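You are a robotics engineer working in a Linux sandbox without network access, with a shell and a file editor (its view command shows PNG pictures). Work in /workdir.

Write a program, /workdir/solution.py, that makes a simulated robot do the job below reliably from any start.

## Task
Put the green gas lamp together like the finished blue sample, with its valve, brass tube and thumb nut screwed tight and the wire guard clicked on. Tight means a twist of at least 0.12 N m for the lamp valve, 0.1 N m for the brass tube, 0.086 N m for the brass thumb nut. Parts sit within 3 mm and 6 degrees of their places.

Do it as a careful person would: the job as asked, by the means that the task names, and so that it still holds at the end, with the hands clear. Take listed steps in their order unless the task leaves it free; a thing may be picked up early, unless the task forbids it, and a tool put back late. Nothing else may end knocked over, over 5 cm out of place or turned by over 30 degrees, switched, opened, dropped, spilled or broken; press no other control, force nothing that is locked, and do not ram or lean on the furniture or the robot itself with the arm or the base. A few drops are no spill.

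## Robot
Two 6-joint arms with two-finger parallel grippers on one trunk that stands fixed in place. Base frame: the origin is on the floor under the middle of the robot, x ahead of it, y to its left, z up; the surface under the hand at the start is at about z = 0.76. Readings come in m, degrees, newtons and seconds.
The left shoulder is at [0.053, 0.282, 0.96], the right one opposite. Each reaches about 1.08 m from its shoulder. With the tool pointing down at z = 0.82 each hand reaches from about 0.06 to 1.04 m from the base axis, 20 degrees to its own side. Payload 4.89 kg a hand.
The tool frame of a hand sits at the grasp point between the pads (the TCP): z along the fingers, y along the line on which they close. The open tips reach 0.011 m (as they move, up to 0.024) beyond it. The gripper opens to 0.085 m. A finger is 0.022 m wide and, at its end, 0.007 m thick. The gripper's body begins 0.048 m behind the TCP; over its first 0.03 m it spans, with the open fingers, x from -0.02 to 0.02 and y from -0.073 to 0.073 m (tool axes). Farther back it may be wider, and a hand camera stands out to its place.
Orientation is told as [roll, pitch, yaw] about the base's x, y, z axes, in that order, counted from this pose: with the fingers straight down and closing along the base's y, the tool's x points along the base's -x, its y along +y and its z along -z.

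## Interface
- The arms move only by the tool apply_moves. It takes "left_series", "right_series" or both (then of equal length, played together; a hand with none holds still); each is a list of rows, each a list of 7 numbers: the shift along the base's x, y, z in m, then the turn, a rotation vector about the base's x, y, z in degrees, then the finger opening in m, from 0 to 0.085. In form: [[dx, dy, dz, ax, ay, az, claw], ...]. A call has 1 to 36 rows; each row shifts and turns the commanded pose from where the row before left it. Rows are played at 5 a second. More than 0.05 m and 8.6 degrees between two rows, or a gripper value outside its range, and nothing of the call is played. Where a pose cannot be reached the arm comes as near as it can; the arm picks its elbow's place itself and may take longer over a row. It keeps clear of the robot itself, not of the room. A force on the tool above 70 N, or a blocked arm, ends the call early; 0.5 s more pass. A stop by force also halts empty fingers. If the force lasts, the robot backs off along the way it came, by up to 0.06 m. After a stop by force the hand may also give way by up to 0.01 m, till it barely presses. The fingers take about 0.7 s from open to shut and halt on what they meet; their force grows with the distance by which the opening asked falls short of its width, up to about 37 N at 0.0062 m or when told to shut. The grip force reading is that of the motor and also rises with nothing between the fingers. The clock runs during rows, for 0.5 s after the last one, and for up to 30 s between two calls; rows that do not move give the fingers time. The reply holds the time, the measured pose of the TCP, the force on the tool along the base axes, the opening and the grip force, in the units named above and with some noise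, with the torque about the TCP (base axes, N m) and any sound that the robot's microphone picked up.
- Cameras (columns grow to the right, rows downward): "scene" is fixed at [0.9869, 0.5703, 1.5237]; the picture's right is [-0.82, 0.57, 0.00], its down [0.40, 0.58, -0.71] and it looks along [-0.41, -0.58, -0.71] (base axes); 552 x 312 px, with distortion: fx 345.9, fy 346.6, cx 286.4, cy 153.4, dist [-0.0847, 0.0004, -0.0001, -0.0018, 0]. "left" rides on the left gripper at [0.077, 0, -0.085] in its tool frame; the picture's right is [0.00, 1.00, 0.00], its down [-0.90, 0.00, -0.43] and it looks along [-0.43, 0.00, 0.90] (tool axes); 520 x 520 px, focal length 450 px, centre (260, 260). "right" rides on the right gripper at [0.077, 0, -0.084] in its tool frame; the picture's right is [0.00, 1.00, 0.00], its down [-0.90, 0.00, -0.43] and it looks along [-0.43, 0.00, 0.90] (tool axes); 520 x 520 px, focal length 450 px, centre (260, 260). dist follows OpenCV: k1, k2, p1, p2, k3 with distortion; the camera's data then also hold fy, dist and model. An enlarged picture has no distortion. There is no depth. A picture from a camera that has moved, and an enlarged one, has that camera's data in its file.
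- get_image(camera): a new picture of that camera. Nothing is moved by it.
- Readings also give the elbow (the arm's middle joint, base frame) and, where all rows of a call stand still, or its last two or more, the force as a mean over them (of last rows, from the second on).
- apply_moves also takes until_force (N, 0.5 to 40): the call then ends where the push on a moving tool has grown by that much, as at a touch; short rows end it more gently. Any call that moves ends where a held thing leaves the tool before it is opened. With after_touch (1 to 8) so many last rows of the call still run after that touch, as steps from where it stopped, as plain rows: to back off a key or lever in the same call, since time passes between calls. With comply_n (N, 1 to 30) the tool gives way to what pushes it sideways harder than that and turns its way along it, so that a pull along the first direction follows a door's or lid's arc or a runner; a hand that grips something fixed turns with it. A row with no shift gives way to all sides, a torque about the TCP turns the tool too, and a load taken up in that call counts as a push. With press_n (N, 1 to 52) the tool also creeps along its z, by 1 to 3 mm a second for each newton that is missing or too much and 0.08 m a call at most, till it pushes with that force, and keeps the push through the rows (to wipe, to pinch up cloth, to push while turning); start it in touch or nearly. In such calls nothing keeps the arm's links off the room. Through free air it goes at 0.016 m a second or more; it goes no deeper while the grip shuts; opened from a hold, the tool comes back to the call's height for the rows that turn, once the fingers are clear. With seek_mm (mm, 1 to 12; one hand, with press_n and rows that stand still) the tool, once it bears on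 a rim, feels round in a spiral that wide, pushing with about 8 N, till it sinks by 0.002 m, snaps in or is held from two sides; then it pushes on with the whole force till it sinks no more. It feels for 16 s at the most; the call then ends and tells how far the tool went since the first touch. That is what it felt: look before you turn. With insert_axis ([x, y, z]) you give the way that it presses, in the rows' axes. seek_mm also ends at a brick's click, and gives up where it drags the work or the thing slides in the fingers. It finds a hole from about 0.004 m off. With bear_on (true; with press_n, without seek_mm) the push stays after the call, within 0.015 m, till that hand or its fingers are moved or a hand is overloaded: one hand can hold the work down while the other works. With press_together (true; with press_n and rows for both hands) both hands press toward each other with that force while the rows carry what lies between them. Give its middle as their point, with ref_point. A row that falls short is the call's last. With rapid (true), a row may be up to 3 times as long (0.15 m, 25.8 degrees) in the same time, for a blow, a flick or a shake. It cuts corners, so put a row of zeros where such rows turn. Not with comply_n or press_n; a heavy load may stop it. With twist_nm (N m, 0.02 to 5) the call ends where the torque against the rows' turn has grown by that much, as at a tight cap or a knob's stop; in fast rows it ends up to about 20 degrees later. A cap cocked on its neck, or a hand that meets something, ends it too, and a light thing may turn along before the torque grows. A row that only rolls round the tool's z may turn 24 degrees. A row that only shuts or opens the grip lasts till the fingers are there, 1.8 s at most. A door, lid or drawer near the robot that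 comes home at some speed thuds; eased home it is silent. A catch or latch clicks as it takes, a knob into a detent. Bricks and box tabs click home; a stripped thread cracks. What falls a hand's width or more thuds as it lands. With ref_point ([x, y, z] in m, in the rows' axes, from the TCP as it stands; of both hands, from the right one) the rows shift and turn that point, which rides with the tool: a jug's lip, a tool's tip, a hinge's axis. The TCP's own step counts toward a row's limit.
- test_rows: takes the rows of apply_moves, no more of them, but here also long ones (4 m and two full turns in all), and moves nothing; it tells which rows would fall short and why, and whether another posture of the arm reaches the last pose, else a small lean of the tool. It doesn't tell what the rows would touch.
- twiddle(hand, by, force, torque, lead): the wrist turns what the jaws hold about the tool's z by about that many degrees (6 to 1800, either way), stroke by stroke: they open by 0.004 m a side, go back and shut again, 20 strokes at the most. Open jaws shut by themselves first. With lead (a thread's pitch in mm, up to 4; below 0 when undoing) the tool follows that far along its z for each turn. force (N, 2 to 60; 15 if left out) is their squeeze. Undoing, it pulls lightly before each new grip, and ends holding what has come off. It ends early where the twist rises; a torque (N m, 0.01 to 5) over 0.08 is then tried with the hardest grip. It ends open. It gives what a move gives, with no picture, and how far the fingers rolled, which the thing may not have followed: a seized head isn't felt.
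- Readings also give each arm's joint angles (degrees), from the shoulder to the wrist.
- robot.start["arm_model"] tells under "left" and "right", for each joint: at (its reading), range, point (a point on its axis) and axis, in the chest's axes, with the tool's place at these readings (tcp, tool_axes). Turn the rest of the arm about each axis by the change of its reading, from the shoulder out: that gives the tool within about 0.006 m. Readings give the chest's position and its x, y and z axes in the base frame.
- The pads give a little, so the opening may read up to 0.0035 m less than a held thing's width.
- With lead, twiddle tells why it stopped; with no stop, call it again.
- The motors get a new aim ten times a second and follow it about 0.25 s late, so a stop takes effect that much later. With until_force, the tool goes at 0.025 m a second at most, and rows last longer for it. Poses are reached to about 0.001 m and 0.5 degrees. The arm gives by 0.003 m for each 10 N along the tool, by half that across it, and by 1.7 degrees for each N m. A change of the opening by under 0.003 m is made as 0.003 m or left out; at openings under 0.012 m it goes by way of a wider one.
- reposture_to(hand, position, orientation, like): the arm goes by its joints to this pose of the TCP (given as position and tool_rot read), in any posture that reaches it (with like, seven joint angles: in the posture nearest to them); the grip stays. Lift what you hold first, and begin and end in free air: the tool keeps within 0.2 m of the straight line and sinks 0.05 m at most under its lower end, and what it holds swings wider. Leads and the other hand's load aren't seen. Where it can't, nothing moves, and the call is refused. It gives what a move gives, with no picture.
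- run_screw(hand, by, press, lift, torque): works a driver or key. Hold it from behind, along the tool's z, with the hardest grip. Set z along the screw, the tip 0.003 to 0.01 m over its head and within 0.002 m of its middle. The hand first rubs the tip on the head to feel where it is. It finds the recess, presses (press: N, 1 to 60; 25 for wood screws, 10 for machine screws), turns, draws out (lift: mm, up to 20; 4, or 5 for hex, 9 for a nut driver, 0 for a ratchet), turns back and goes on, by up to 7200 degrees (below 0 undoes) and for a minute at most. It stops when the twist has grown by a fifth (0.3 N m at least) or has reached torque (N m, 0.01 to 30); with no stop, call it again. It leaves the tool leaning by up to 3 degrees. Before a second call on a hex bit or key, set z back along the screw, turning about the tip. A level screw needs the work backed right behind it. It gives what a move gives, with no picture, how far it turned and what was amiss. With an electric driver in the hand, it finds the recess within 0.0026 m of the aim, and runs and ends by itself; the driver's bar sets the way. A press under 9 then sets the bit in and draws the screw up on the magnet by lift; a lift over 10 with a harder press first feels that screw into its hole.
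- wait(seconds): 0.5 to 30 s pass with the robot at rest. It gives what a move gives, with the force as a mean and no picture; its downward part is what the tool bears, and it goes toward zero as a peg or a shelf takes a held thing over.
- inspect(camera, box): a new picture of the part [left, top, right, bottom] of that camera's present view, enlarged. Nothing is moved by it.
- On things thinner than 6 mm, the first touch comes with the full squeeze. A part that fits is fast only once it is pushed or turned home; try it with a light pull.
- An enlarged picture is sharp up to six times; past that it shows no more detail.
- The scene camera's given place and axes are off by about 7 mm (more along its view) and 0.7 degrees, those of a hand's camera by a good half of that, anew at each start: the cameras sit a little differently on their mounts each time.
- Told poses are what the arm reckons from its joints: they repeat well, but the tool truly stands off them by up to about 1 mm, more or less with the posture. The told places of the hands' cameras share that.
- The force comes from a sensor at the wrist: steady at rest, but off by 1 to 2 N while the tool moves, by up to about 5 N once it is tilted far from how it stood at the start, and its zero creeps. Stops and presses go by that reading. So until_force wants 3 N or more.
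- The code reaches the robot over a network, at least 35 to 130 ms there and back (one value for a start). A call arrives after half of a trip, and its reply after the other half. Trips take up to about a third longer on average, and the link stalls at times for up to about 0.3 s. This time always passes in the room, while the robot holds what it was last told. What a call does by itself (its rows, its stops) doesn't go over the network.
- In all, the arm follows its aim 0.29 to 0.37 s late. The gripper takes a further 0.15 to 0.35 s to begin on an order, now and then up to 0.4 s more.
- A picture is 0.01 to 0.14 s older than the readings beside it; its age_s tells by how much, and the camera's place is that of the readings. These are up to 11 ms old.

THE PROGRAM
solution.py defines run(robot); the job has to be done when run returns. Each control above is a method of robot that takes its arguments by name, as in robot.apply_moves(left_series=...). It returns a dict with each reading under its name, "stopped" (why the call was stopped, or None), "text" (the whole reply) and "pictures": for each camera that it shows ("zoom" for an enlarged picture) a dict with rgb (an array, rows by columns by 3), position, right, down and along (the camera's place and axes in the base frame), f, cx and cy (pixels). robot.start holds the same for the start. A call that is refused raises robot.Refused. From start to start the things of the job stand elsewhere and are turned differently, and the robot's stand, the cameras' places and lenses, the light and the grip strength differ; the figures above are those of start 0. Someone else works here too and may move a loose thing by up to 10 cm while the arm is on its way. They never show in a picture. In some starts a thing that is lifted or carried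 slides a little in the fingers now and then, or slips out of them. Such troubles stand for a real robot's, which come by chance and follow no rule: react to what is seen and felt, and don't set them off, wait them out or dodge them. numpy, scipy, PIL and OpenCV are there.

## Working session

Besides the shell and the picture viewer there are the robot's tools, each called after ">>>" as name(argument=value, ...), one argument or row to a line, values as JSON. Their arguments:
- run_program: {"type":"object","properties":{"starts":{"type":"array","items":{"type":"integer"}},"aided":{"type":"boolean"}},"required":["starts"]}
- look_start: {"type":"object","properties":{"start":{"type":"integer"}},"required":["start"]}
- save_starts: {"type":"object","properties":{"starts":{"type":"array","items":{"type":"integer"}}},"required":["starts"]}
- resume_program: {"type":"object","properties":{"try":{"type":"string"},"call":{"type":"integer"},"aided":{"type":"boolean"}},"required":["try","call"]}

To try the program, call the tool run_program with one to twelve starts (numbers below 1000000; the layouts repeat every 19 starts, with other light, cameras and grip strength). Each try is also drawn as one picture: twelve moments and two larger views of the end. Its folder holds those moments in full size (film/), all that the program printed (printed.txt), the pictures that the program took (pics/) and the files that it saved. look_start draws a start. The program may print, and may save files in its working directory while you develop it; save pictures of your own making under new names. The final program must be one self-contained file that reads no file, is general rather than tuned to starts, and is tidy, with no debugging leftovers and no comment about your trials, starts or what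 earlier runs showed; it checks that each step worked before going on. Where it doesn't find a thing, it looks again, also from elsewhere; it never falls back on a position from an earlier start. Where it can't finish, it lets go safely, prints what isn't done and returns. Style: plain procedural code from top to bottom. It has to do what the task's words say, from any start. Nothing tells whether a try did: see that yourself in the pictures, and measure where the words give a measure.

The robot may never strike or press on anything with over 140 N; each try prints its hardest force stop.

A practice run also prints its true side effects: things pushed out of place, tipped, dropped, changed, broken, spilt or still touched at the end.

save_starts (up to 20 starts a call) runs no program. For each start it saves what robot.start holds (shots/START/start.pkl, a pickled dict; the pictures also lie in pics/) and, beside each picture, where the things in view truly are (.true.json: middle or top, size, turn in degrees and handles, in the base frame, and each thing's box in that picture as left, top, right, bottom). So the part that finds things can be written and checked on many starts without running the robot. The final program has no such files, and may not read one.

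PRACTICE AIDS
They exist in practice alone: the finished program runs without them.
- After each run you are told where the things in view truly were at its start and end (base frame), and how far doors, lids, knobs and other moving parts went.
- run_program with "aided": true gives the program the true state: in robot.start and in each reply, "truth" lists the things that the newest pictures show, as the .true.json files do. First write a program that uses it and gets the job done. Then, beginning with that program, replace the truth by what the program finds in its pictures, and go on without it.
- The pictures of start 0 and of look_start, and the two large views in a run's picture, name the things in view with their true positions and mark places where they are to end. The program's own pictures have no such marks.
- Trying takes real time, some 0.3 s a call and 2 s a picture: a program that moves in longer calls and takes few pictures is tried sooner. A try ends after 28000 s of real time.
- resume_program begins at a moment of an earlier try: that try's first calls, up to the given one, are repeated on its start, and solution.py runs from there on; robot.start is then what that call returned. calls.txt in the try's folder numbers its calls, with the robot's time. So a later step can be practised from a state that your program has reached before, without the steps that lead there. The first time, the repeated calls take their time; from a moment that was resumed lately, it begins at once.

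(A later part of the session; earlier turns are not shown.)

```bash
cd /workdir; ls; ls runs | tail -20; wc -l src/*
```

```text
__pycache__
dev
pics
runs
shots
solution.py
src
start0
tru.py
007_start37
008_start5
009_start5
010_start5
011_start5
012_start5
013_start5
014_start5
015_start5
016_start5
017_start5
018_start5
019_start5
020_start5
021_start5
022_start5
023_start21
024_start21
024_start22
024_start23
   71 src/10_geom.py
   68 src/20_models.py
  156 src/30_fit.py
  261 src/40_arm.py
   63 src/50_camera.py
  193 src/55_find.py
  212 src/60_handle.py
   98 src/70_survey.py
  152 src/75_plan.py
  180 src/80_mount.py
   90 src/90_run.py
 1544 total
```

```bash
cd /workdir; cat src/10_geom* src/20_models* src/30_fit*
```

```text
from types import SimpleNamespace

import cv2
import numpy as np
from scipy.optimize import least_squares
from scipy.spatial.transform import Rotation

MM = 0.001
EX, EY, UP = np.eye(3)
TABLE = 0.76
SIDE = {"left": 1, "right": -1}
ORDER = ["valve", "holder", "tube", "burner", "mantle", "glass", "guard", "hood", "nut"]

# What the program knows at the moment; run() fills it.
now = SimpleNamespace()


class Setback(Exception):
    """A step didn't work; the text says what was seen or felt."""


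def unit(v):
    return np.asarray(v, float) / np.linalg.norm(v)


def cross(a, b):
    return np.array([a[1] * b[2] - a[2] * b[1], a[2] * b[0] - a[0] * b[2], a[0] * b[1] - a[1] * b[0]])


def turn(axis, degrees):
    return cv2.Rodrigues(unit(axis) * np.radians(degrees))[0]


def turn_between(axes_from, axes_to):
    """Rotation vector in degrees."""
    return Rotation.from_matrix(axes_to @ axes_from.T).as_rotvec(degrees=True)


def heading(degrees):
    return np.array([np.cos(np.radians(degrees)), np.sin(np.radians(degrees)), 0.0])


def tilt_of(pose):
    """Degrees by which a part's own axis is off the vertical."""
    return np.degrees(np.arccos(np.clip(pose[1][2, 2], -1, 1)))


def is_lying(pose):
    return 20 < tilt_of(pose) < 160


def gap(a, b):
    """Level distance between two points."""
    return np.hypot(a[0] - b[0], a[1] - b[1])


def compose(outer, inner):
    return outer[0] + outer[1] @ inner[0], outer[1] @ inner[1]


def invert(pose):
    return -pose[1].T @ pose[0], pose[1].T


def shifted(pose, by):
    return pose[0] + by, pose[1]


def tool_axes(yaw, lean=0.0):
    """Fingers down, turned by yaw, leaning away from the hand's camera."""
    return turn(UP, yaw) @ turn(EY, -lean) @ np.diag([-1.0, 1.0, -1.0])


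# ---------------------------------------------------------------- the parts' shapes
# A part is a list of turned solids. A profile lists (radius, height) in mm. A part's own frame
# has its origin in the middle of its foot and z along its axis; a pose is (origin, axes).
# Paints are (red over green, blue over green, lightness), as logarithms relative to the table's wood.
GREEN, BLUE, BRASS, RED = (-1.3, 0.05, -0.3), (-1.3, 1.23, -0.2), (-0.25, -0.5, 0.1), (0.8, 0.55, -0.4)
STEEL, WHITE, BLACK, CLAY = (-0.42, 0.46, 0.25), (-0.47, 0.5, 0.6), (-0.38, 0.5, -1.2), (-0.1, 0.36, -0.9)
CLEAR, RIM = (-0.12, 0.15, 0.0), (-0.3, 0.34, 0.2)


def solid(paint, profile, origin=(0, 0, 0), axes=np.eye(3), rims=True):
    profile = np.array(profile, float)
    raster = np.zeros((int(profile[:, 1].max() * 10) + 5, int(profile[:, 0].max() * 10) + 5), np.uint8)
    cv2.fillPoly(raster, [np.round(profile * 10 + [0, 1]).astype(np.int32)], 1)
    raster = cv2.erode(raster, np.ones((3, 3), np.uint8))
    return dict(paint=paint, profile=profile * MM, origin=np.array(origin) * MM, axes=axes, rims=rims, raster=raster)


def rod(paint, radius, start, direction, length):
    across = unit(np.cross(direction, [0.3, 0.9, 0.2]))
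    axes = np.stack([across, np.cross(direction, across), direction], 1)
    return solid(paint, [(0, 0), (radius, 0), (radius, length), (0, length)], start, axes, rims=False)


FEET = (0, 120, 240)
SHAPES = {
    "cartridge": [solid(GREEN, [(0, 20), (53.5, 20), (53.5, 62), (52, 68), (38, 86), (16, 93), (0, 93)], rims=False),
                  rod(BLACK, 57, (0, 0, 0), UP, 20),
                  *[rod(BLACK, 9, heading(a) * 55 + 8 * UP, heading(a), 35) for a in FEET],
                  solid(GREEN, [(0, 93), (16, 93), (16, 96), (0, 96)]),
                  solid(BRASS, [(0, 96), (5.2, 96), (5.2, 102), (4.25, 103), (0, 103)])],
    "valve": [solid(BLACK, [(0, 8), (5.85, 8), (5.85, 0), (15.95, 0), (15.95, 32), (13.7, 34), (0, 34)]),
              solid(BRASS, [(0, 34), (3.9, 34), (3.9, 41), (3, 43), (0, 43)]),
              solid(RED, [(0, 15), (2.5, 15), (2.5, 20), (7.95, 20), (7.95, 28), (6.9, 29), (0, 29)],
                    (0, 0, 17.7), turn(EY, 90))],
    "holder": [solid(STEEL, [(4.65, 0), (32.45, 0), (32.45, 3), (28.15, 3), (28.15, 15), (26.9, 15), (25.65, 13.8),
                             (25.65, 3), (4.65, 3), (4.65, 0)])],
    "tube": [solid(BRASS, [(0, 7), (4.6, 7), (4.6, 0), (8.5, 0), (8.5, 25), (7.6, 26), (4, 26), (4, 34), (3.2, 35), (0, 35)])],
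    "burner": [solid(CLAY, [(0, 9), (4.6, 9), (4.6, 0), (11, 0), (11, 10.5), (5, 10.5), (5, 20), (4, 21), (0, 21)])],
    "mantle": [solid(WHITE, [(0, 11), (5.6, 11), (5.6, 0), (9.5, 0), (9.5, 12), (10.35, 23.5), (5.3, 33), (0, 33)])],
    "glass": [solid(CLEAR, [(22.1, 0), (24.95, 0), (24.95, 78), (22.1, 78), (22.1, 0)])],
    "guard": [solid(STEEL, [(28.8, 0), (32, 0), (32, 9.1), (28.8, 9.1), (28.8, 0)]),
              solid(STEEL, [(0, 80.4), (8.9, 80.4), (8.9, 94), (2.9, 94), (2.9, 113), (2.2, 114), (0, 114)]),
              *[rod(STEEL, 1.4, heading(a) * 30.4 + 9 * UP, UP, 74) for a in (45, 135, 225, 315)],
              *[rod(STEEL, 1.4, heading(a) * 8 + 83 * UP, heading(a), 22.4) for a in (45, 135, 225, 315)]],
    "hood": [solid(GREEN, [(3.6, 6), (9.5, 6), (9.5, 0), (37.95, 0), (37.95, 2.5), (11, 9.9), (11, 21), (3.6, 21), (3.6, 6)])],
    "nut": [solid(BRASS, [(0, 6), (3.6, 6), (3.6, 0), (10.9, 0), (10.8, 11.1), (8.8, 13), (0, 13)])],
}
# Heights of the parts' feet over the table in the finished lamp.
SEAT = dict(cartridge=0, valve=0.096, holder=0.13, tube=0.133, burner=0.159, mantle=0.1695, glass=0.133, guard=0.133,
            hood=0.2207, nut=0.2417)
# The height on each part that its position is best seen at.
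MIDDLE = dict(cartridge=0.098, sample=0.098, valve=0.02, holder=0.008, tube=0.016, burner=0.01, mantle=0.017, glass=0.05,
              guard=0.055, hood=0.01, nut=0.008, nipple=0.098, neck=0.036, boss=0.1, stud=0.004)


def stacked(names, base="cartridge"):
    """The solids of these parts where they sit in the lamp, in the frame of base."""
    return [dict(body, origin=body["origin"] + UP * (SEAT[name] - SEAT[base])) for name in names for body in SHAPES[name]]


SHAPES["sample"] = [dict(body, paint=BLUE if body["paint"] == GREEN else body["paint"]) for body in stacked(SEAT)]
# Round pieces of the lamp to aim at.
MARKS = dict(nipple=SHAPES["cartridge"][-2:], neck=SHAPES["valve"][:2], boss=SHAPES["guard"][1:2],
             stud=[solid(STEEL, [(2.95, 0), (2.95, 4), (0, 4)])])
SHAPES.update(MARKS)
SEAT.update(nipple=0, neck=SEAT["valve"], boss=SEAT["guard"], stud=0.242)


# ---------------------------------------------------------------- fitting a shape to a picture

def project(view, points):
    local = (points - view["at"]) @ view["axes"]
    return view["f"] * local[..., :2] / np.maximum(local[..., 2:], 1e-4) + view["centre"]


def sample(image, pixels):
    flat = pixels.reshape(-1, pixels.shape[-2], 2).astype(np.float32)
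    values = cv2.remap(image, flat[..., 0], flat[..., 1], cv2.INTER_LINEAR, borderMode=cv2.BORDER_REPLICATE)
    return values.reshape(pixels.shape[:-1] + image.shape[2:])


def in_picture(pixels, margin=2):
    return ((pixels > margin) & (pixels < 519 - margin)).all(-1)


def inside(shape, points):
    hit = np.zeros(points.shape[:-1], bool)
    for body in shape:
        local = (points - body["origin"]) @ body["axes"]
        rows, cols = body["raster"].shape
        row = np.clip(local[..., 2] * 1e4 + 1.5, 0, rows - 1).astype(int)
        col = np.minimum(np.hypot(local[..., 0], local[..., 1]) * 1e4 + 0.5, cols - 1).astype(int)
        hit |= body["raster"][row, col] > 0
    return hit


def outline(shape, eye, hiding):
    """Points and tangents of the rims and silhouettes that show from eye, in the part's frame."""
    points, tangents = [], []
    for body in shape:
        own = (eye - body["origin"]) @ body["axes"]
        own_points, own_tangents = [], []
        for (r0, s0), (r1, s1) in zip(body["profile"], body["profile"][1:]):
            if body["rims"] and r0 > 0:
                a = np.linspace(0, 2 * np.pi, int(24 + 3000 * r0), endpoint=False)
                own_points.append(np.stack([r0 * np.cos(a), r0 * np.sin(a), s0 + 0 * a], 1))
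                own_tangents.append(np.stack([-np.sin(a), np.cos(a), 0 * a], 1))
            if s1 - s0 < 2 * MM:
                continue
            cosine = (r0 + (r1 - r0) / (s1 - s0) * (own[2] - s0)) / max(np.hypot(own[0], own[1]), 1e-6)
            if abs(cosine) < 1:
                for a in np.arctan2(own[1], own[0]) + np.arccos(cosine) * np.array([-1, 1]):
                    ends = np.array([[r * np.cos(a), r * np.sin(a), s] for r, s in ((r0, s0), (r1, s1))])
                    t = np.linspace(0.08, 0.92, min(24, int(2 + 700 * (s1 - s0))))[:, None]
                    own_points.append(ends[0] + t * (ends[1] - ends[0]))
                    own_tangents.append(np.tile(unit(ends[1] - ends[0]), (len(t), 1)))
        if own_points:
            points.append(np.vstack(own_points) @ body["axes"].T + body["origin"])
            tangents.append(np.vstack(own_tangents) @ body["axes"].T)
    points, tangents = np.vstack(points + [np.zeros((0, 3))]), np.vstack(tangents + [np.zeros((0, 3))])
    rays = (eye - points) / np.linalg.norm(eye - points, axis=1, keepdims=True)
    steps = np.r_[0.5:6:0.5, 6:100:1.5] * MM
    shows = ~inside(hiding, points[:, None] + rays[:, None] * steps[:, None]).any(1)
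    return points[shows], tangents[shows]


def edges_in(view, name, pose):
    """The part's visible edge points (base frame), their pixels and their normals in the picture."""
    at, axes = pose
    hiding = stacked(now.built, name) if name in now.built or name in MARKS else SHAPES[name]
    points, tangents = outline(SHAPES[name], (view["at"] - at) @ axes, [body for body in hiding if body["paint"] != CLEAR])
    points, tangents = points @ axes.T + at, tangents @ axes.T
    pixels = project(view, points)
    along = project(view, points + tangents * 1e-4) - pixels
    normals = along[:, ::-1] * [1, -1] / np.maximum(np.linalg.norm(along, axis=1, keepdims=True), 1e-9)
    between_fingers = np.abs((points - view["tool"][0]) @ view["tool"][1][:, 1]) < view["opening"] / 2
    keep = in_picture(pixels) & (between_fingers | (sample(view["fingers"], pixels) < 0.5))
    keep &= sample(view["screened"], pixels) < 0.5
    return points[keep], pixels[keep], normals[keep]


def nearest_edges(view, pixels, normals, reach):
    """How far along each normal the picture's edge lies (pixels), and how clear it is (0 to 1)."""
    offsets = np.linspace(-reach, reach, 25)
    step = max(1.0, reach / 12)
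    image = cv2.GaussianBlur(view["image"], (0, 0), step * 0.8)
    line = pixels[:, None] + normals[:, None] * offsets[:, None]
    slope = np.linalg.norm(sample(image, line + normals[:, None] * step) - sample(image, line - normals[:, None] * step), axis=2)
    peak = (slope[:, 1:-1] >= slope[:, :-2]) & (slope[:, 1:-1] > slope[:, 2:])
    merit = peak * np.sqrt(slope[:, 1:-1]) * np.exp(-0.5 * (offsets[1:-1] / (0.6 * reach)) ** 2)
    best = merit.argmax(1) + 1
    before, top, after = (slope[np.arange(len(best)), best + k] for k in (-1, 0, 1))
    shift = np.clip(0.5 * (before - after) / np.minimum(before - 2 * top + after, -1e-6), -0.5, 0.5)
    clarity = np.clip((top - 0.05) / 0.15, 0, 1) * peak.any(1)
    return offsets[best] + shift * (offsets[1] - offsets[0]), clarity


def best_shift(view, name, pose, radius):
    """Slides the outline across the picture by up to radius (m); gives (score, shift in pixels)."""
    _, pixels, normals = edges_in(view, name, pose)
    if len(pixels) < 20:
        return 0.0, np.zeros(2)
    reach = radius * view["f"] / np.linalg.norm(pose[0] - view["at"])
    step = max(1.0, reach / 20)
    image = cv2.GaussianBlur(view["image"], (0, 0), step * 0.8)
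    dx, dy = (cv2.Sobel(image, -1, *order, scale=step / 4) for order in ((1, 0), (0, 1)))
    tensor = np.dstack([(dx * dx).sum(2), 2 * (dx * dy).sum(2), (dy * dy).sum(2)])
    line = np.arange(-reach, reach + step / 2, step)
    shifts = np.stack(np.meshgrid(line, line), -1).reshape(-1, 2)
    thin = slice(None, None, 1 + len(pixels) // 300)
    nx, ny = normals[thin].T
    values = sample(tensor, pixels[thin] + shifts[:, None])
    across = np.sqrt(np.maximum((values * np.stack([nx * nx, nx * ny, ny * ny], 1)).sum(2), 0))
    lengthwise = np.sqrt(np.maximum((values * np.stack([ny * ny, -nx * ny, nx * nx], 1)).sum(2), 0))
    slope = np.maximum(across - lengthwise, 0)
    scores = (slope / (slope + 0.12)).mean(1)
    return scores.max(), shifts[scores.argmax()]


def refine(views, name, pose, slack, frame=np.eye(3), reaches=(1.5, 1.0, 0.6, 0.4, 0.3, 0.3), prior=None):
    """Pulls the pose onto the pictures' edges. slack: how far it may be off along (mm) and
    about (degrees) the axes of frame. Gives the pose and the share of the outline that matches."""
    slack = np.array(slack, float) * np.repeat([MM, np.pi / 180], 3) + 1e-7
    at, axes = pose
    prior = pose if prior is None else prior
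    match = 0.0
    for reach in reaches:
        middle = at + axes[:, 2] * MIDDLE[name]
        gone = np.r_[middle - prior[0] - prior[1][:, 2] * MIDDLE[name], Rotation.from_matrix(axes @ prior[1].T).as_rotvec()]
        normal = np.eye(6)
        pull = -(gone.reshape(2, 3) @ frame).ravel() / slack
        matches = []
        for view in views:
            points, pixels, normals = edges_in(view, name, (at, axes))
            if len(points) < 20:
                return (at, axes), 0.0
            size = np.linalg.norm(middle - view["at"]) / view["f"]
            span = max(reach * MM / size, 2.0)
            offset, clarity = nearest_edges(view, pixels, normals, span)
            moves = [axis * 1e-5 for axis in frame.T] + [np.cross(axis, points - middle) * 1e-5 for axis in frame.T]
            slopes = np.stack([((project(view, points + m) - pixels) * normals).sum(1) for m in moves], 1) * 1e5 * slack
            weight = clarity / (1 + (offset / (0.4 * span)) ** 2) / (0.6 * span) ** 2
            normal += slopes.T @ (slopes * weight[:, None])
            pull += slopes.T @ (offset * weight)
            matches.append(np.minimum(2 * clarity, 1) * (np.abs(offset) < 0.6 * span))
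        shift, spin = (np.linalg.solve(normal, pull) * slack).reshape(2, 3) @ frame.T
        axes = Rotation.from_rotvec(spin).as_matrix() @ axes
        at = middle + shift - axes[:, 2] * MIDDLE[name]
        match = np.concatenate(matches).mean()
    return (at, axes), match


def ray_to_plane(view, pixel, point, normal=UP):
    ray = np.append((pixel - view["centre"]) / view["f"], 1) @ view["axes"].T
    return view["at"] + ray * ((point - view["at"]) @ normal) / (ray @ normal)


def slide(view, name, pose, radius, normal=UP):
    """The pose shifted in a plane by up to radius to where its outline matches best, and the score."""
    score, shift = best_shift(view, name, pose, radius)
    middle = middle_of(name, pose)
    return shifted(pose, ray_to_plane(view, project(view, middle) + shift, middle, normal) - middle), score
```

```bash
cd /workdir; cat src/40_arm* src/50_camera*
```

```text
# ---------------------------------------------------------------- the arms: reach and clearance

LIMITS = np.array([[-120, 120], [-60, 105], [14, 155], [-55, 260], [22, 158], [-168, 168]])
UPPER_ARM, FOREARM, WRIST_SIDE, WRIST_AHEAD, TOOL_LENGTH = 0.425, 0.392, 0.134, 0.1, 0.242


def shoulder(hand):
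    return np.array([0.06, 0.42 * SIDE[hand], 0.96])


def joints_for(hand, pose):
    """The six joint angles that put the tool at pose, elbow up; the elbow's is 0 when out of reach."""
    side, x, z = SIDE[hand], pose[1][:, 0], pose[1][:, 2]
    wrist = pose[0] - TOOL_LENGTH * z - shoulder(hand)
    swing = np.arctan2(wrist[1], wrist[0]) + np.arcsin(side * WRIST_SIDE / max(np.hypot(*wrist[:2]), WRIST_SIDE))
    ahead = heading(np.degrees(swing))
    across = cross(UP, ahead)
    link = unit(cross(across, -z) + 1e-9)
    pitch = np.arctan2(-link[2], link @ ahead)
    out, rise = wrist @ ahead - WRIST_AHEAD * np.cos(pitch), wrist[2] + WRIST_AHEAD * np.sin(pitch)
    elbow = np.arccos(np.clip((out ** 2 + rise ** 2 - UPPER_ARM ** 2 - FOREARM ** 2) / (2 * UPPER_ARM * FOREARM), -1, 1))
    lift = np.arctan2(out, rise) - np.arctan2(FOREARM * np.sin(elbow), UPPER_ARM + FOREARM * np.cos(elbow))
    roll = -side * np.arctan2(x @ cross(z, -link), x @ -link)
    return np.degrees([-side * swing, lift, elbow, lift + elbow - pitch, np.arccos(np.clip(-side * z @ across, -1, 1)), roll])


def links_at(hand, joints):
    """The elbow, the three corners of the wrist, and the tool's axes at these joint angles."""
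    side = SIDE[hand]
    _, lift, elbow, wrist, lean, roll = np.radians(joints)
    ahead = heading(-side * joints[0])
    across = cross(UP, ahead)
    link = ahead * np.cos(lift + elbow - wrist) - UP * np.sin(lift + elbow - wrist)
    corners = shoulder(hand) + np.cumsum([UPPER_ARM * (ahead * np.sin(lift) + UP * np.cos(lift)),
                                          FOREARM * (ahead * np.sin(lift + elbow) + UP * np.cos(lift + elbow)),
                                          -side * WRIST_SIDE * across, WRIST_AHEAD * link], 0)
    z = -side * across * np.cos(lean) - cross(link, across) * np.sin(lean)
    x = -link * np.cos(roll) + side * cross(z, link) * np.sin(roll)
    return corners, np.stack([x, cross(z, x), z], 1)


def tip_length(opening):
    """How far the finger tips reach beyond the TCP."""
    return np.interp(opening / MM, [8, 20, 32, 50, 60, 70, 85], [24.5, 24.3, 23.5, 20.8, 19.1, 16.3, 10.9]) * MM


def hand_balls(opening):
    """Balls (x, y, z, radius) that cover the gripper, in the tool frame; the first twelve are the tips."""
    half, tip = opening / MM / 2, tip_length(opening) / MM
    balls = [(x, s * (half + 3.5), tip - z, 4) for z in (4, 9) for x in (-7.5, 0, 7.5) for s in (-1, 1)]
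    balls += [(x, s * (half + 7), tip - z, 8) for z in (15, 24, 33) for x in (-4.5, 4.5) for s in (-1, 1)]
    balls += [(0, s * y, z, r) for s in (-1, 1)
              for y, z, r in ((half + 12, tip - 48, 16), (half + 20, tip - 64, 19), (48 + 0.15 * half, -78, 19), (24, -68, 21))]
    balls += [(0, 0, -68, 21), (81, 0, -99, 20), (55, 0, -112, 12)] + [(0, 0, z, 43) for z in range(-120, -290, -32)]
    return np.array(balls) * MM


# Balls along each part's own axis: (height, radius) in mm.
BALLS = dict(valve=[(15, 23), (28, 20)], holder=[(8, 33)], tube=[(7, 11), (20, 11), (30, 7)], burner=[(8, 14)],
             mantle=[(8, 12), (23, 12)], glass=[(10, 27), (39, 29), (68, 27)], guard=[(6, 33), (40, 35), (74, 33), (105, 10)],
             hood=[(8, 39)], nut=[(6, 13)])
# Each thing's rough outline: (radius, up to this height) in mm.
STEPS = dict(cartridge=[(58, 22), (55, 72), (41, 88), (18, 103)], sample=[(59, 75), (41, 235), (14, 256)],
             valve=[(16, 34), (4, 43)], holder=[(33, 15)], tube=[(9, 35)], burner=[(11, 21)], mantle=[(11, 33)],
             glass=[(25, 78)], guard=[(32, 85), (9, 114)], hood=[(38, 6), (22, 10), (11, 21)], nut=[(11, 13)])


def posts_of(name, pose):
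    """Vertical cylinders (x, y, radius, top) that cover a thing."""
    at, axes = pose
    steps = np.array(STEPS[name]) * MM
    if not is_lying(pose):
        found = [(*at[:2], r, at[2] + h * (axes[2, 2] > 0)) for r, h in steps]
    else:
        found, across = [], unit(cross(UP, axes[:, 2]))
        for height in np.linspace(0.004, steps[-1, 1] - 0.004, int(steps[-1, 1] / 0.012) + 2):
            r, middle = steps[steps[:, 1] >= height][0, 0], at + axes[:, 2] * height
            for aside in np.linspace(-1, 1, int(r / 0.007)) * max(r - 0.009, 0) if r > 0.014 else [0]:
                found.append((*(middle + across * aside)[:2], min(r + MM, 0.011), middle[2] + r))
    if name == "valve":
        knob = at + axes @ [0.022, 0, 0.0177]
        found.append((*knob[:2], 0.011, knob[2] + 0.008))
    if name in ("cartridge", "sample"):
        found += [(*(at + axes @ heading(a) * r)[:2], 0.015, at[2] + 0.02) for a in FEET for r in (0.065, 0.082)]
    return found


def posts(*without):
    things = [post for name, pose in now.things.items() if name not in without for post in posts_of(name, pose)]
    return np.array(things + now.clutter + [(9, 9, 0, 0)])


def distances(points, around):
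    """From each point to the nearest post."""
    beside = np.hypot(points[:, :1] - around[:, 0], points[:, 1:2] - around[:, 1]) - around[:, 2]
    return np.sqrt((np.maximum(beside, 0) ** 2 + np.maximum(points[:, 2:] - around[:, 3], 0) ** 2).min(1))


def clearance(hand, pose, opening, around, load=None):
    """The least room (m) between the arm with its load and the posts or the table; -1 if out of reach."""
    joints = joints_for(hand, pose)
    if (joints < LIMITS[:, 0]).any() or (joints > LIMITS[:, 1]).any():
        return -1.0
    balls = hand_balls(opening)
    if load:
        name, held = load
        balls = np.vstack([balls] + [[*(held[0] + held[1][:, 2] * h * MM), r * MM] for h, r in BALLS[name]])
    corners = links_at(hand, joints)[0]
    steps = np.array([-0.25, 0, 0.25, 0.5, 0.75, 0.88, 1])[:, None]
    arm = np.vstack([a + steps * (b - a) for a, b in zip(corners, corners[1:])])
    centres = np.vstack([arm, balls[:, :3] @ pose[1].T + pose[0]])
    radii = np.r_[np.full(len(arm), 0.05), balls[:, 3]]
    room = (distances(centres, around) - radii).min()
    bulky = np.r_[0:len(arm), len(arm) + 24:len(centres) - (len(BALLS[load[0]]) if load else 0)]
    bulky = bulky[centres[bulky, 0] + radii[bulky] > now.table[0] - 0.02]
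    return min(room, (centres[bulky, 2] - radii[bulky]).min(initial=9) - TABLE)


# ---------------------------------------------------------------- the arms: moving

def call(control, **arguments):
    try:
        now.reading = getattr(now.robot, control)(**arguments)
    except now.robot.Refused as refusal:
        raise Setback(f"{control} was refused: {refusal}")
    return now.reading


def tool(hand):
    """The measured pose of the TCP, in heights that put the table at TABLE."""
    rotation = Rotation.from_euler("xyz", now.reading[hand + "_tool_rot"], degrees=True).as_matrix()
    return np.array(now.reading[hand + "_position"]) - UP * now.rise[hand], rotation @ tool_axes(0)


def width(hand):
    return now.reading[hand + "_grip_width"]


def play(hand, poses, **options):
    """Plays the poses, one a row. Gives the reason if the robot stopped early."""
    rows = [[*(b[0] - a[0]), *turn_between(a[1], b[1]), now.claw[hand]] for a, b in zip([now.aim[hand]] + poses, poses)]
    for first in range(0, len(rows), 36):
        stopped = call("apply_moves", **{hand + "_series": np.array(rows[first:first + 36]).tolist()}, **options)["stopped"]
        if stopped:
            now.aim[hand] = tool(hand)
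            return stopped
    now.aim[hand] = poses[-1]
    return None


def between(start, end, share):
    spin = Rotation.from_rotvec(turn_between(start[1], end[1]) * share, degrees=True).as_matrix()
    return start[0] + (end[0] - start[0]) * share, spin @ start[1]


def line(start, end, step):
    count = int(max(np.linalg.norm(end[0] - start[0]) / step, np.linalg.norm(turn_between(start[1], end[1])) / 8)) + 1
    return [between(start, end, share) for share in np.arange(1, count + 1) / count]


def glide(hand, poses):
    """Plays poses in free air, lets the arm settle and takes note of what it falls short by."""
    stopped = play(hand, poses + poses[-1:] * 2)
    if stopped:
        raise Setback(f"the {hand} hand was stopped: {stopped}")
    off = np.linalg.norm(tool(hand)[0] - poses[-1][0])
    if off > 0.008:
        now.aim[hand] = tool(hand)
        raise Setback(f"the {hand} hand fell {off / MM:.0f} mm short")
    now.aim[hand] = between(poses[-1], tool(hand), 0.5 if off < MM else 1)


def move(hand, pose, step=0.02):
    glide(hand, line(now.aim[hand], pose, step))


def feel(hand, pose, force, step=0.002):
    """Moves straight toward pose till something pushes back; tells whether it did."""
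    return bool(play(hand, line(now.aim[hand], pose, step), until_force=force))


def set_claw(hand, opening, pause=1):
    now.claw[hand] = float(np.clip(opening, 0, 0.085))
    play(hand, [now.aim[hand]] * pause)


def sweep(hand, start, end, step):
    """Poses on a straight line, with the wrist's joints turning evenly, so that none winds up."""
    first, last = joints_for(hand, start), joints_for(hand, end)
    if np.abs(last - first)[4:].max() < 45 and np.linalg.norm(turn_between(start[1], end[1])) < 45:
        return line(start, end, step)
    count = int(max(np.linalg.norm(end[0] - start[0]) / step, np.linalg.norm(turn_between(start[1], end[1])) / 7.5)) + 1
    while True:
        poses = [(start[0] + (end[0] - start[0]) * t, links_at(hand, first + (last - first) * t)[1])
                 for t in np.arange(1, count + 1) / count]
        widest = max(np.linalg.norm(turn_between(a[1], b[1])) for a, b in zip([start] + poses, poses))
        if widest < 8.2:
            return poses
        count = int(count * widest / 8) + 1


def route(hand, start, end, opening, load):
    """The shortest of many ways by two waypoints that keeps clear; a load stays over the table."""
    around = posts()
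    ends = [(pose[0], clearance(hand, pose, opening, around, load)) for pose in (start, end)]
    chance = np.random.default_rng(0)
    ways = []
    for count in range(500):
        height = max(start[0][2], end[0][2]) + (0.015 * count if count < 16 else chance.uniform(-0.05, 0.2))
        aside = np.zeros((2, 3)) if count < 16 else chance.normal([-0.04, 0, 0], [0.06, 0.06, 0.02], (2, 3))
        via = np.array([start[0], [*start[0][:2], height] + aside[0], [*end[0][:2], height] + aside[1], end[0]])
        ways.append((np.linalg.norm(np.diff(via, axis=0), axis=1).sum() + (0.06 if count >= 16 else 0), count, via))
    ways.sort(key=lambda way: way[:2])

    def is_clear(pose, margin):
        need = min([margin] + [max(room, -0.004) - 0.002 + 0.15 * np.linalg.norm(pose[0] - at) for at, room in ends])
        far_from_ends = min(np.linalg.norm(pose[0] - at) for at, _ in ends) > 0.03
        if load and far_from_ends:
            at, axes = compose(pose, load[1])
            lowest = min(at[2] + axes[2, 2] * h * MM - r * MM for h, r in BALLS[load[0]])
            if lowest < TABLE + 0.01 or inset(at) < 0.02:
                return False
        return clearance(hand, pose, opening, around, load) >= need

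    step = 0.025 if load else 0.04
    for margin in (0.025, 0.012):
        for _, _, via in ways:
            first, second = (via[1], start[1]), (via[2], end[1])
            if not (is_clear(first, margin) and is_clear(second, margin)):
                continue
            legs = [line(start, first, step), sweep(hand, first, second, step), line(second, end, step)]
            if all(is_clear(pose, margin) for leg in legs for pose in leg):
                return [pose for leg in legs for pose in leg + leg[-1:]]
    raise Setback(f"no clear way for the {hand} hand")


def travel(hand, pose, opening=None):
    """A longer move round whatever is in the way. The other hand makes room first."""
    for other in SIDE:
        if other != hand and not now.parked[other]:
            park(other)
    now.parked[hand] = False
    widest = max(width(hand), opening or 0)
    poses = route(hand, now.aim[hand], pose, widest, now.load[hand])
    if opening is not None:
        now.claw[hand] = float(opening)
    glide(hand, poses)


def park(hand):
    pose = np.array([0.48, 0.4 * SIDE[hand], 1.08]), tool_axes(0)
    glide(hand, route(hand, now.aim[hand], pose, width(hand), None))
    now.parked[hand] = True


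def inset(at):
    """How far a point lies inside the table's edges."""
    near, far, right, left = now.table
    return min(at[0] - near, far - at[0], at[1] - right, left - at[1])


# ---------------------------------------------------------------- taking pictures

def middle_of(name, pose):
    return pose[0] + pose[1][:, 2] * MIDDLE[name]


def blot(view, mask, points):
    """Fills in the part of the picture that the points span."""
    points = points[(points - view["at"]) @ view["axes"][:, 2] > 0.01]
    if len(points) > 2:
        cv2.fillConvexPoly(mask, cv2.convexHull(np.clip(project(view, points), -2e4, 2e4).astype(np.int32)), 1)


def hull_of(shape, pose, grown=0.0):
    """For each of a shape's solids, points round it."""
    ring = np.array([heading(a) for a in range(0, 360, 20)])
    return [(np.vstack([ring * (r + grown) + UP * (s + way * grown) for r, s in body["profile"] for way in (-1, 1)])
             @ body["axes"].T + body["origin"]) @ pose[1].T + pose[0] for body in shape]


def camera_of(hand, pose):
    """A hand's camera with its tool at pose."""
    at, axes = compose(pose, now.mount[hand])
    return dict(at=at, axes=axes, f=450, centre=259.5)


def view_from(hand, picture):
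    view = dict(camera_of(hand, tool(hand)), f=picture["f"], centre=np.array([picture["cx"], picture["cy"]]) - 0.5,
                rgb=picture["rgb"], image=np.log(picture["rgb"].astype(np.float32) + 30), hand=hand, tool=tool(hand),
                opening=width(hand), fingers=np.zeros((520, 520), np.float32), screened=np.zeros((520, 520), np.float32))
    half, tip, grown = width(hand) / MM / 2, tip_length(width(hand)) / MM, 0.6 if now.calibrated[hand] else 5
    for side in (-1, 1):
        for x, ys, zs in ((11, (half, half + 7.5), (tip - 38, tip)), (11, (half, half + 14), (tip - 38, tip - 5)),
                          (19, (half - 2, half + 36), (tip - 62, tip - 33))):
            box = np.array([(a * (x + grown), side * (y + b * grown), z + c * grown)
                            for a in (-1, 1) for y, b in zip(ys, (-1, 1)) for z, c in zip(zs, (-1, 1))]) * MM
            blot(view, view["fingers"], box @ view["tool"][1].T + view["tool"][0])
    return view


def wide_view(hand):
    return view_from(hand, now.robot.get_image(camera=hand)["pictures"][hand])


def close_view(hand, name, pose, spare=0.006):
    """An enlarged picture of a part where it is thought to be."""
    points = np.vstack(hull_of(SHAPES[name], pose, spare))
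    pixels = np.clip(project(camera_of(hand, tool(hand)), points), 0, 520)
    size = int(np.clip(np.ptp(pixels, axis=0).max(), 88, 500))
    corner = np.clip((pixels.min(0) + pixels.max(0) - size) / 2, 0, 520 - size).astype(int)
    box = [*corner.tolist(), *(corner + size).tolist()]
    view = view_from(hand, now.robot.inspect(camera=hand, box=box)["pictures"]["zoom"])
    distance = gap(view["at"], middle_of(name, pose))
    in_front = {other: at for other, at in now.things.items()
                if pose[0][2] < TABLE + 0.04 and gap(at[0], pose[0]) > 0.02 and gap(view["at"], middle_of(other, at)) < distance}
    if now.load[hand]:
        in_front[now.load[hand][0]] = compose(view["tool"], now.load[hand][1])
    for other, at in in_front.items():
        for points in hull_of(SHAPES[other], at, 2 * MM) if other != name else []:
            blot(view, view["screened"], points)
    return view
```

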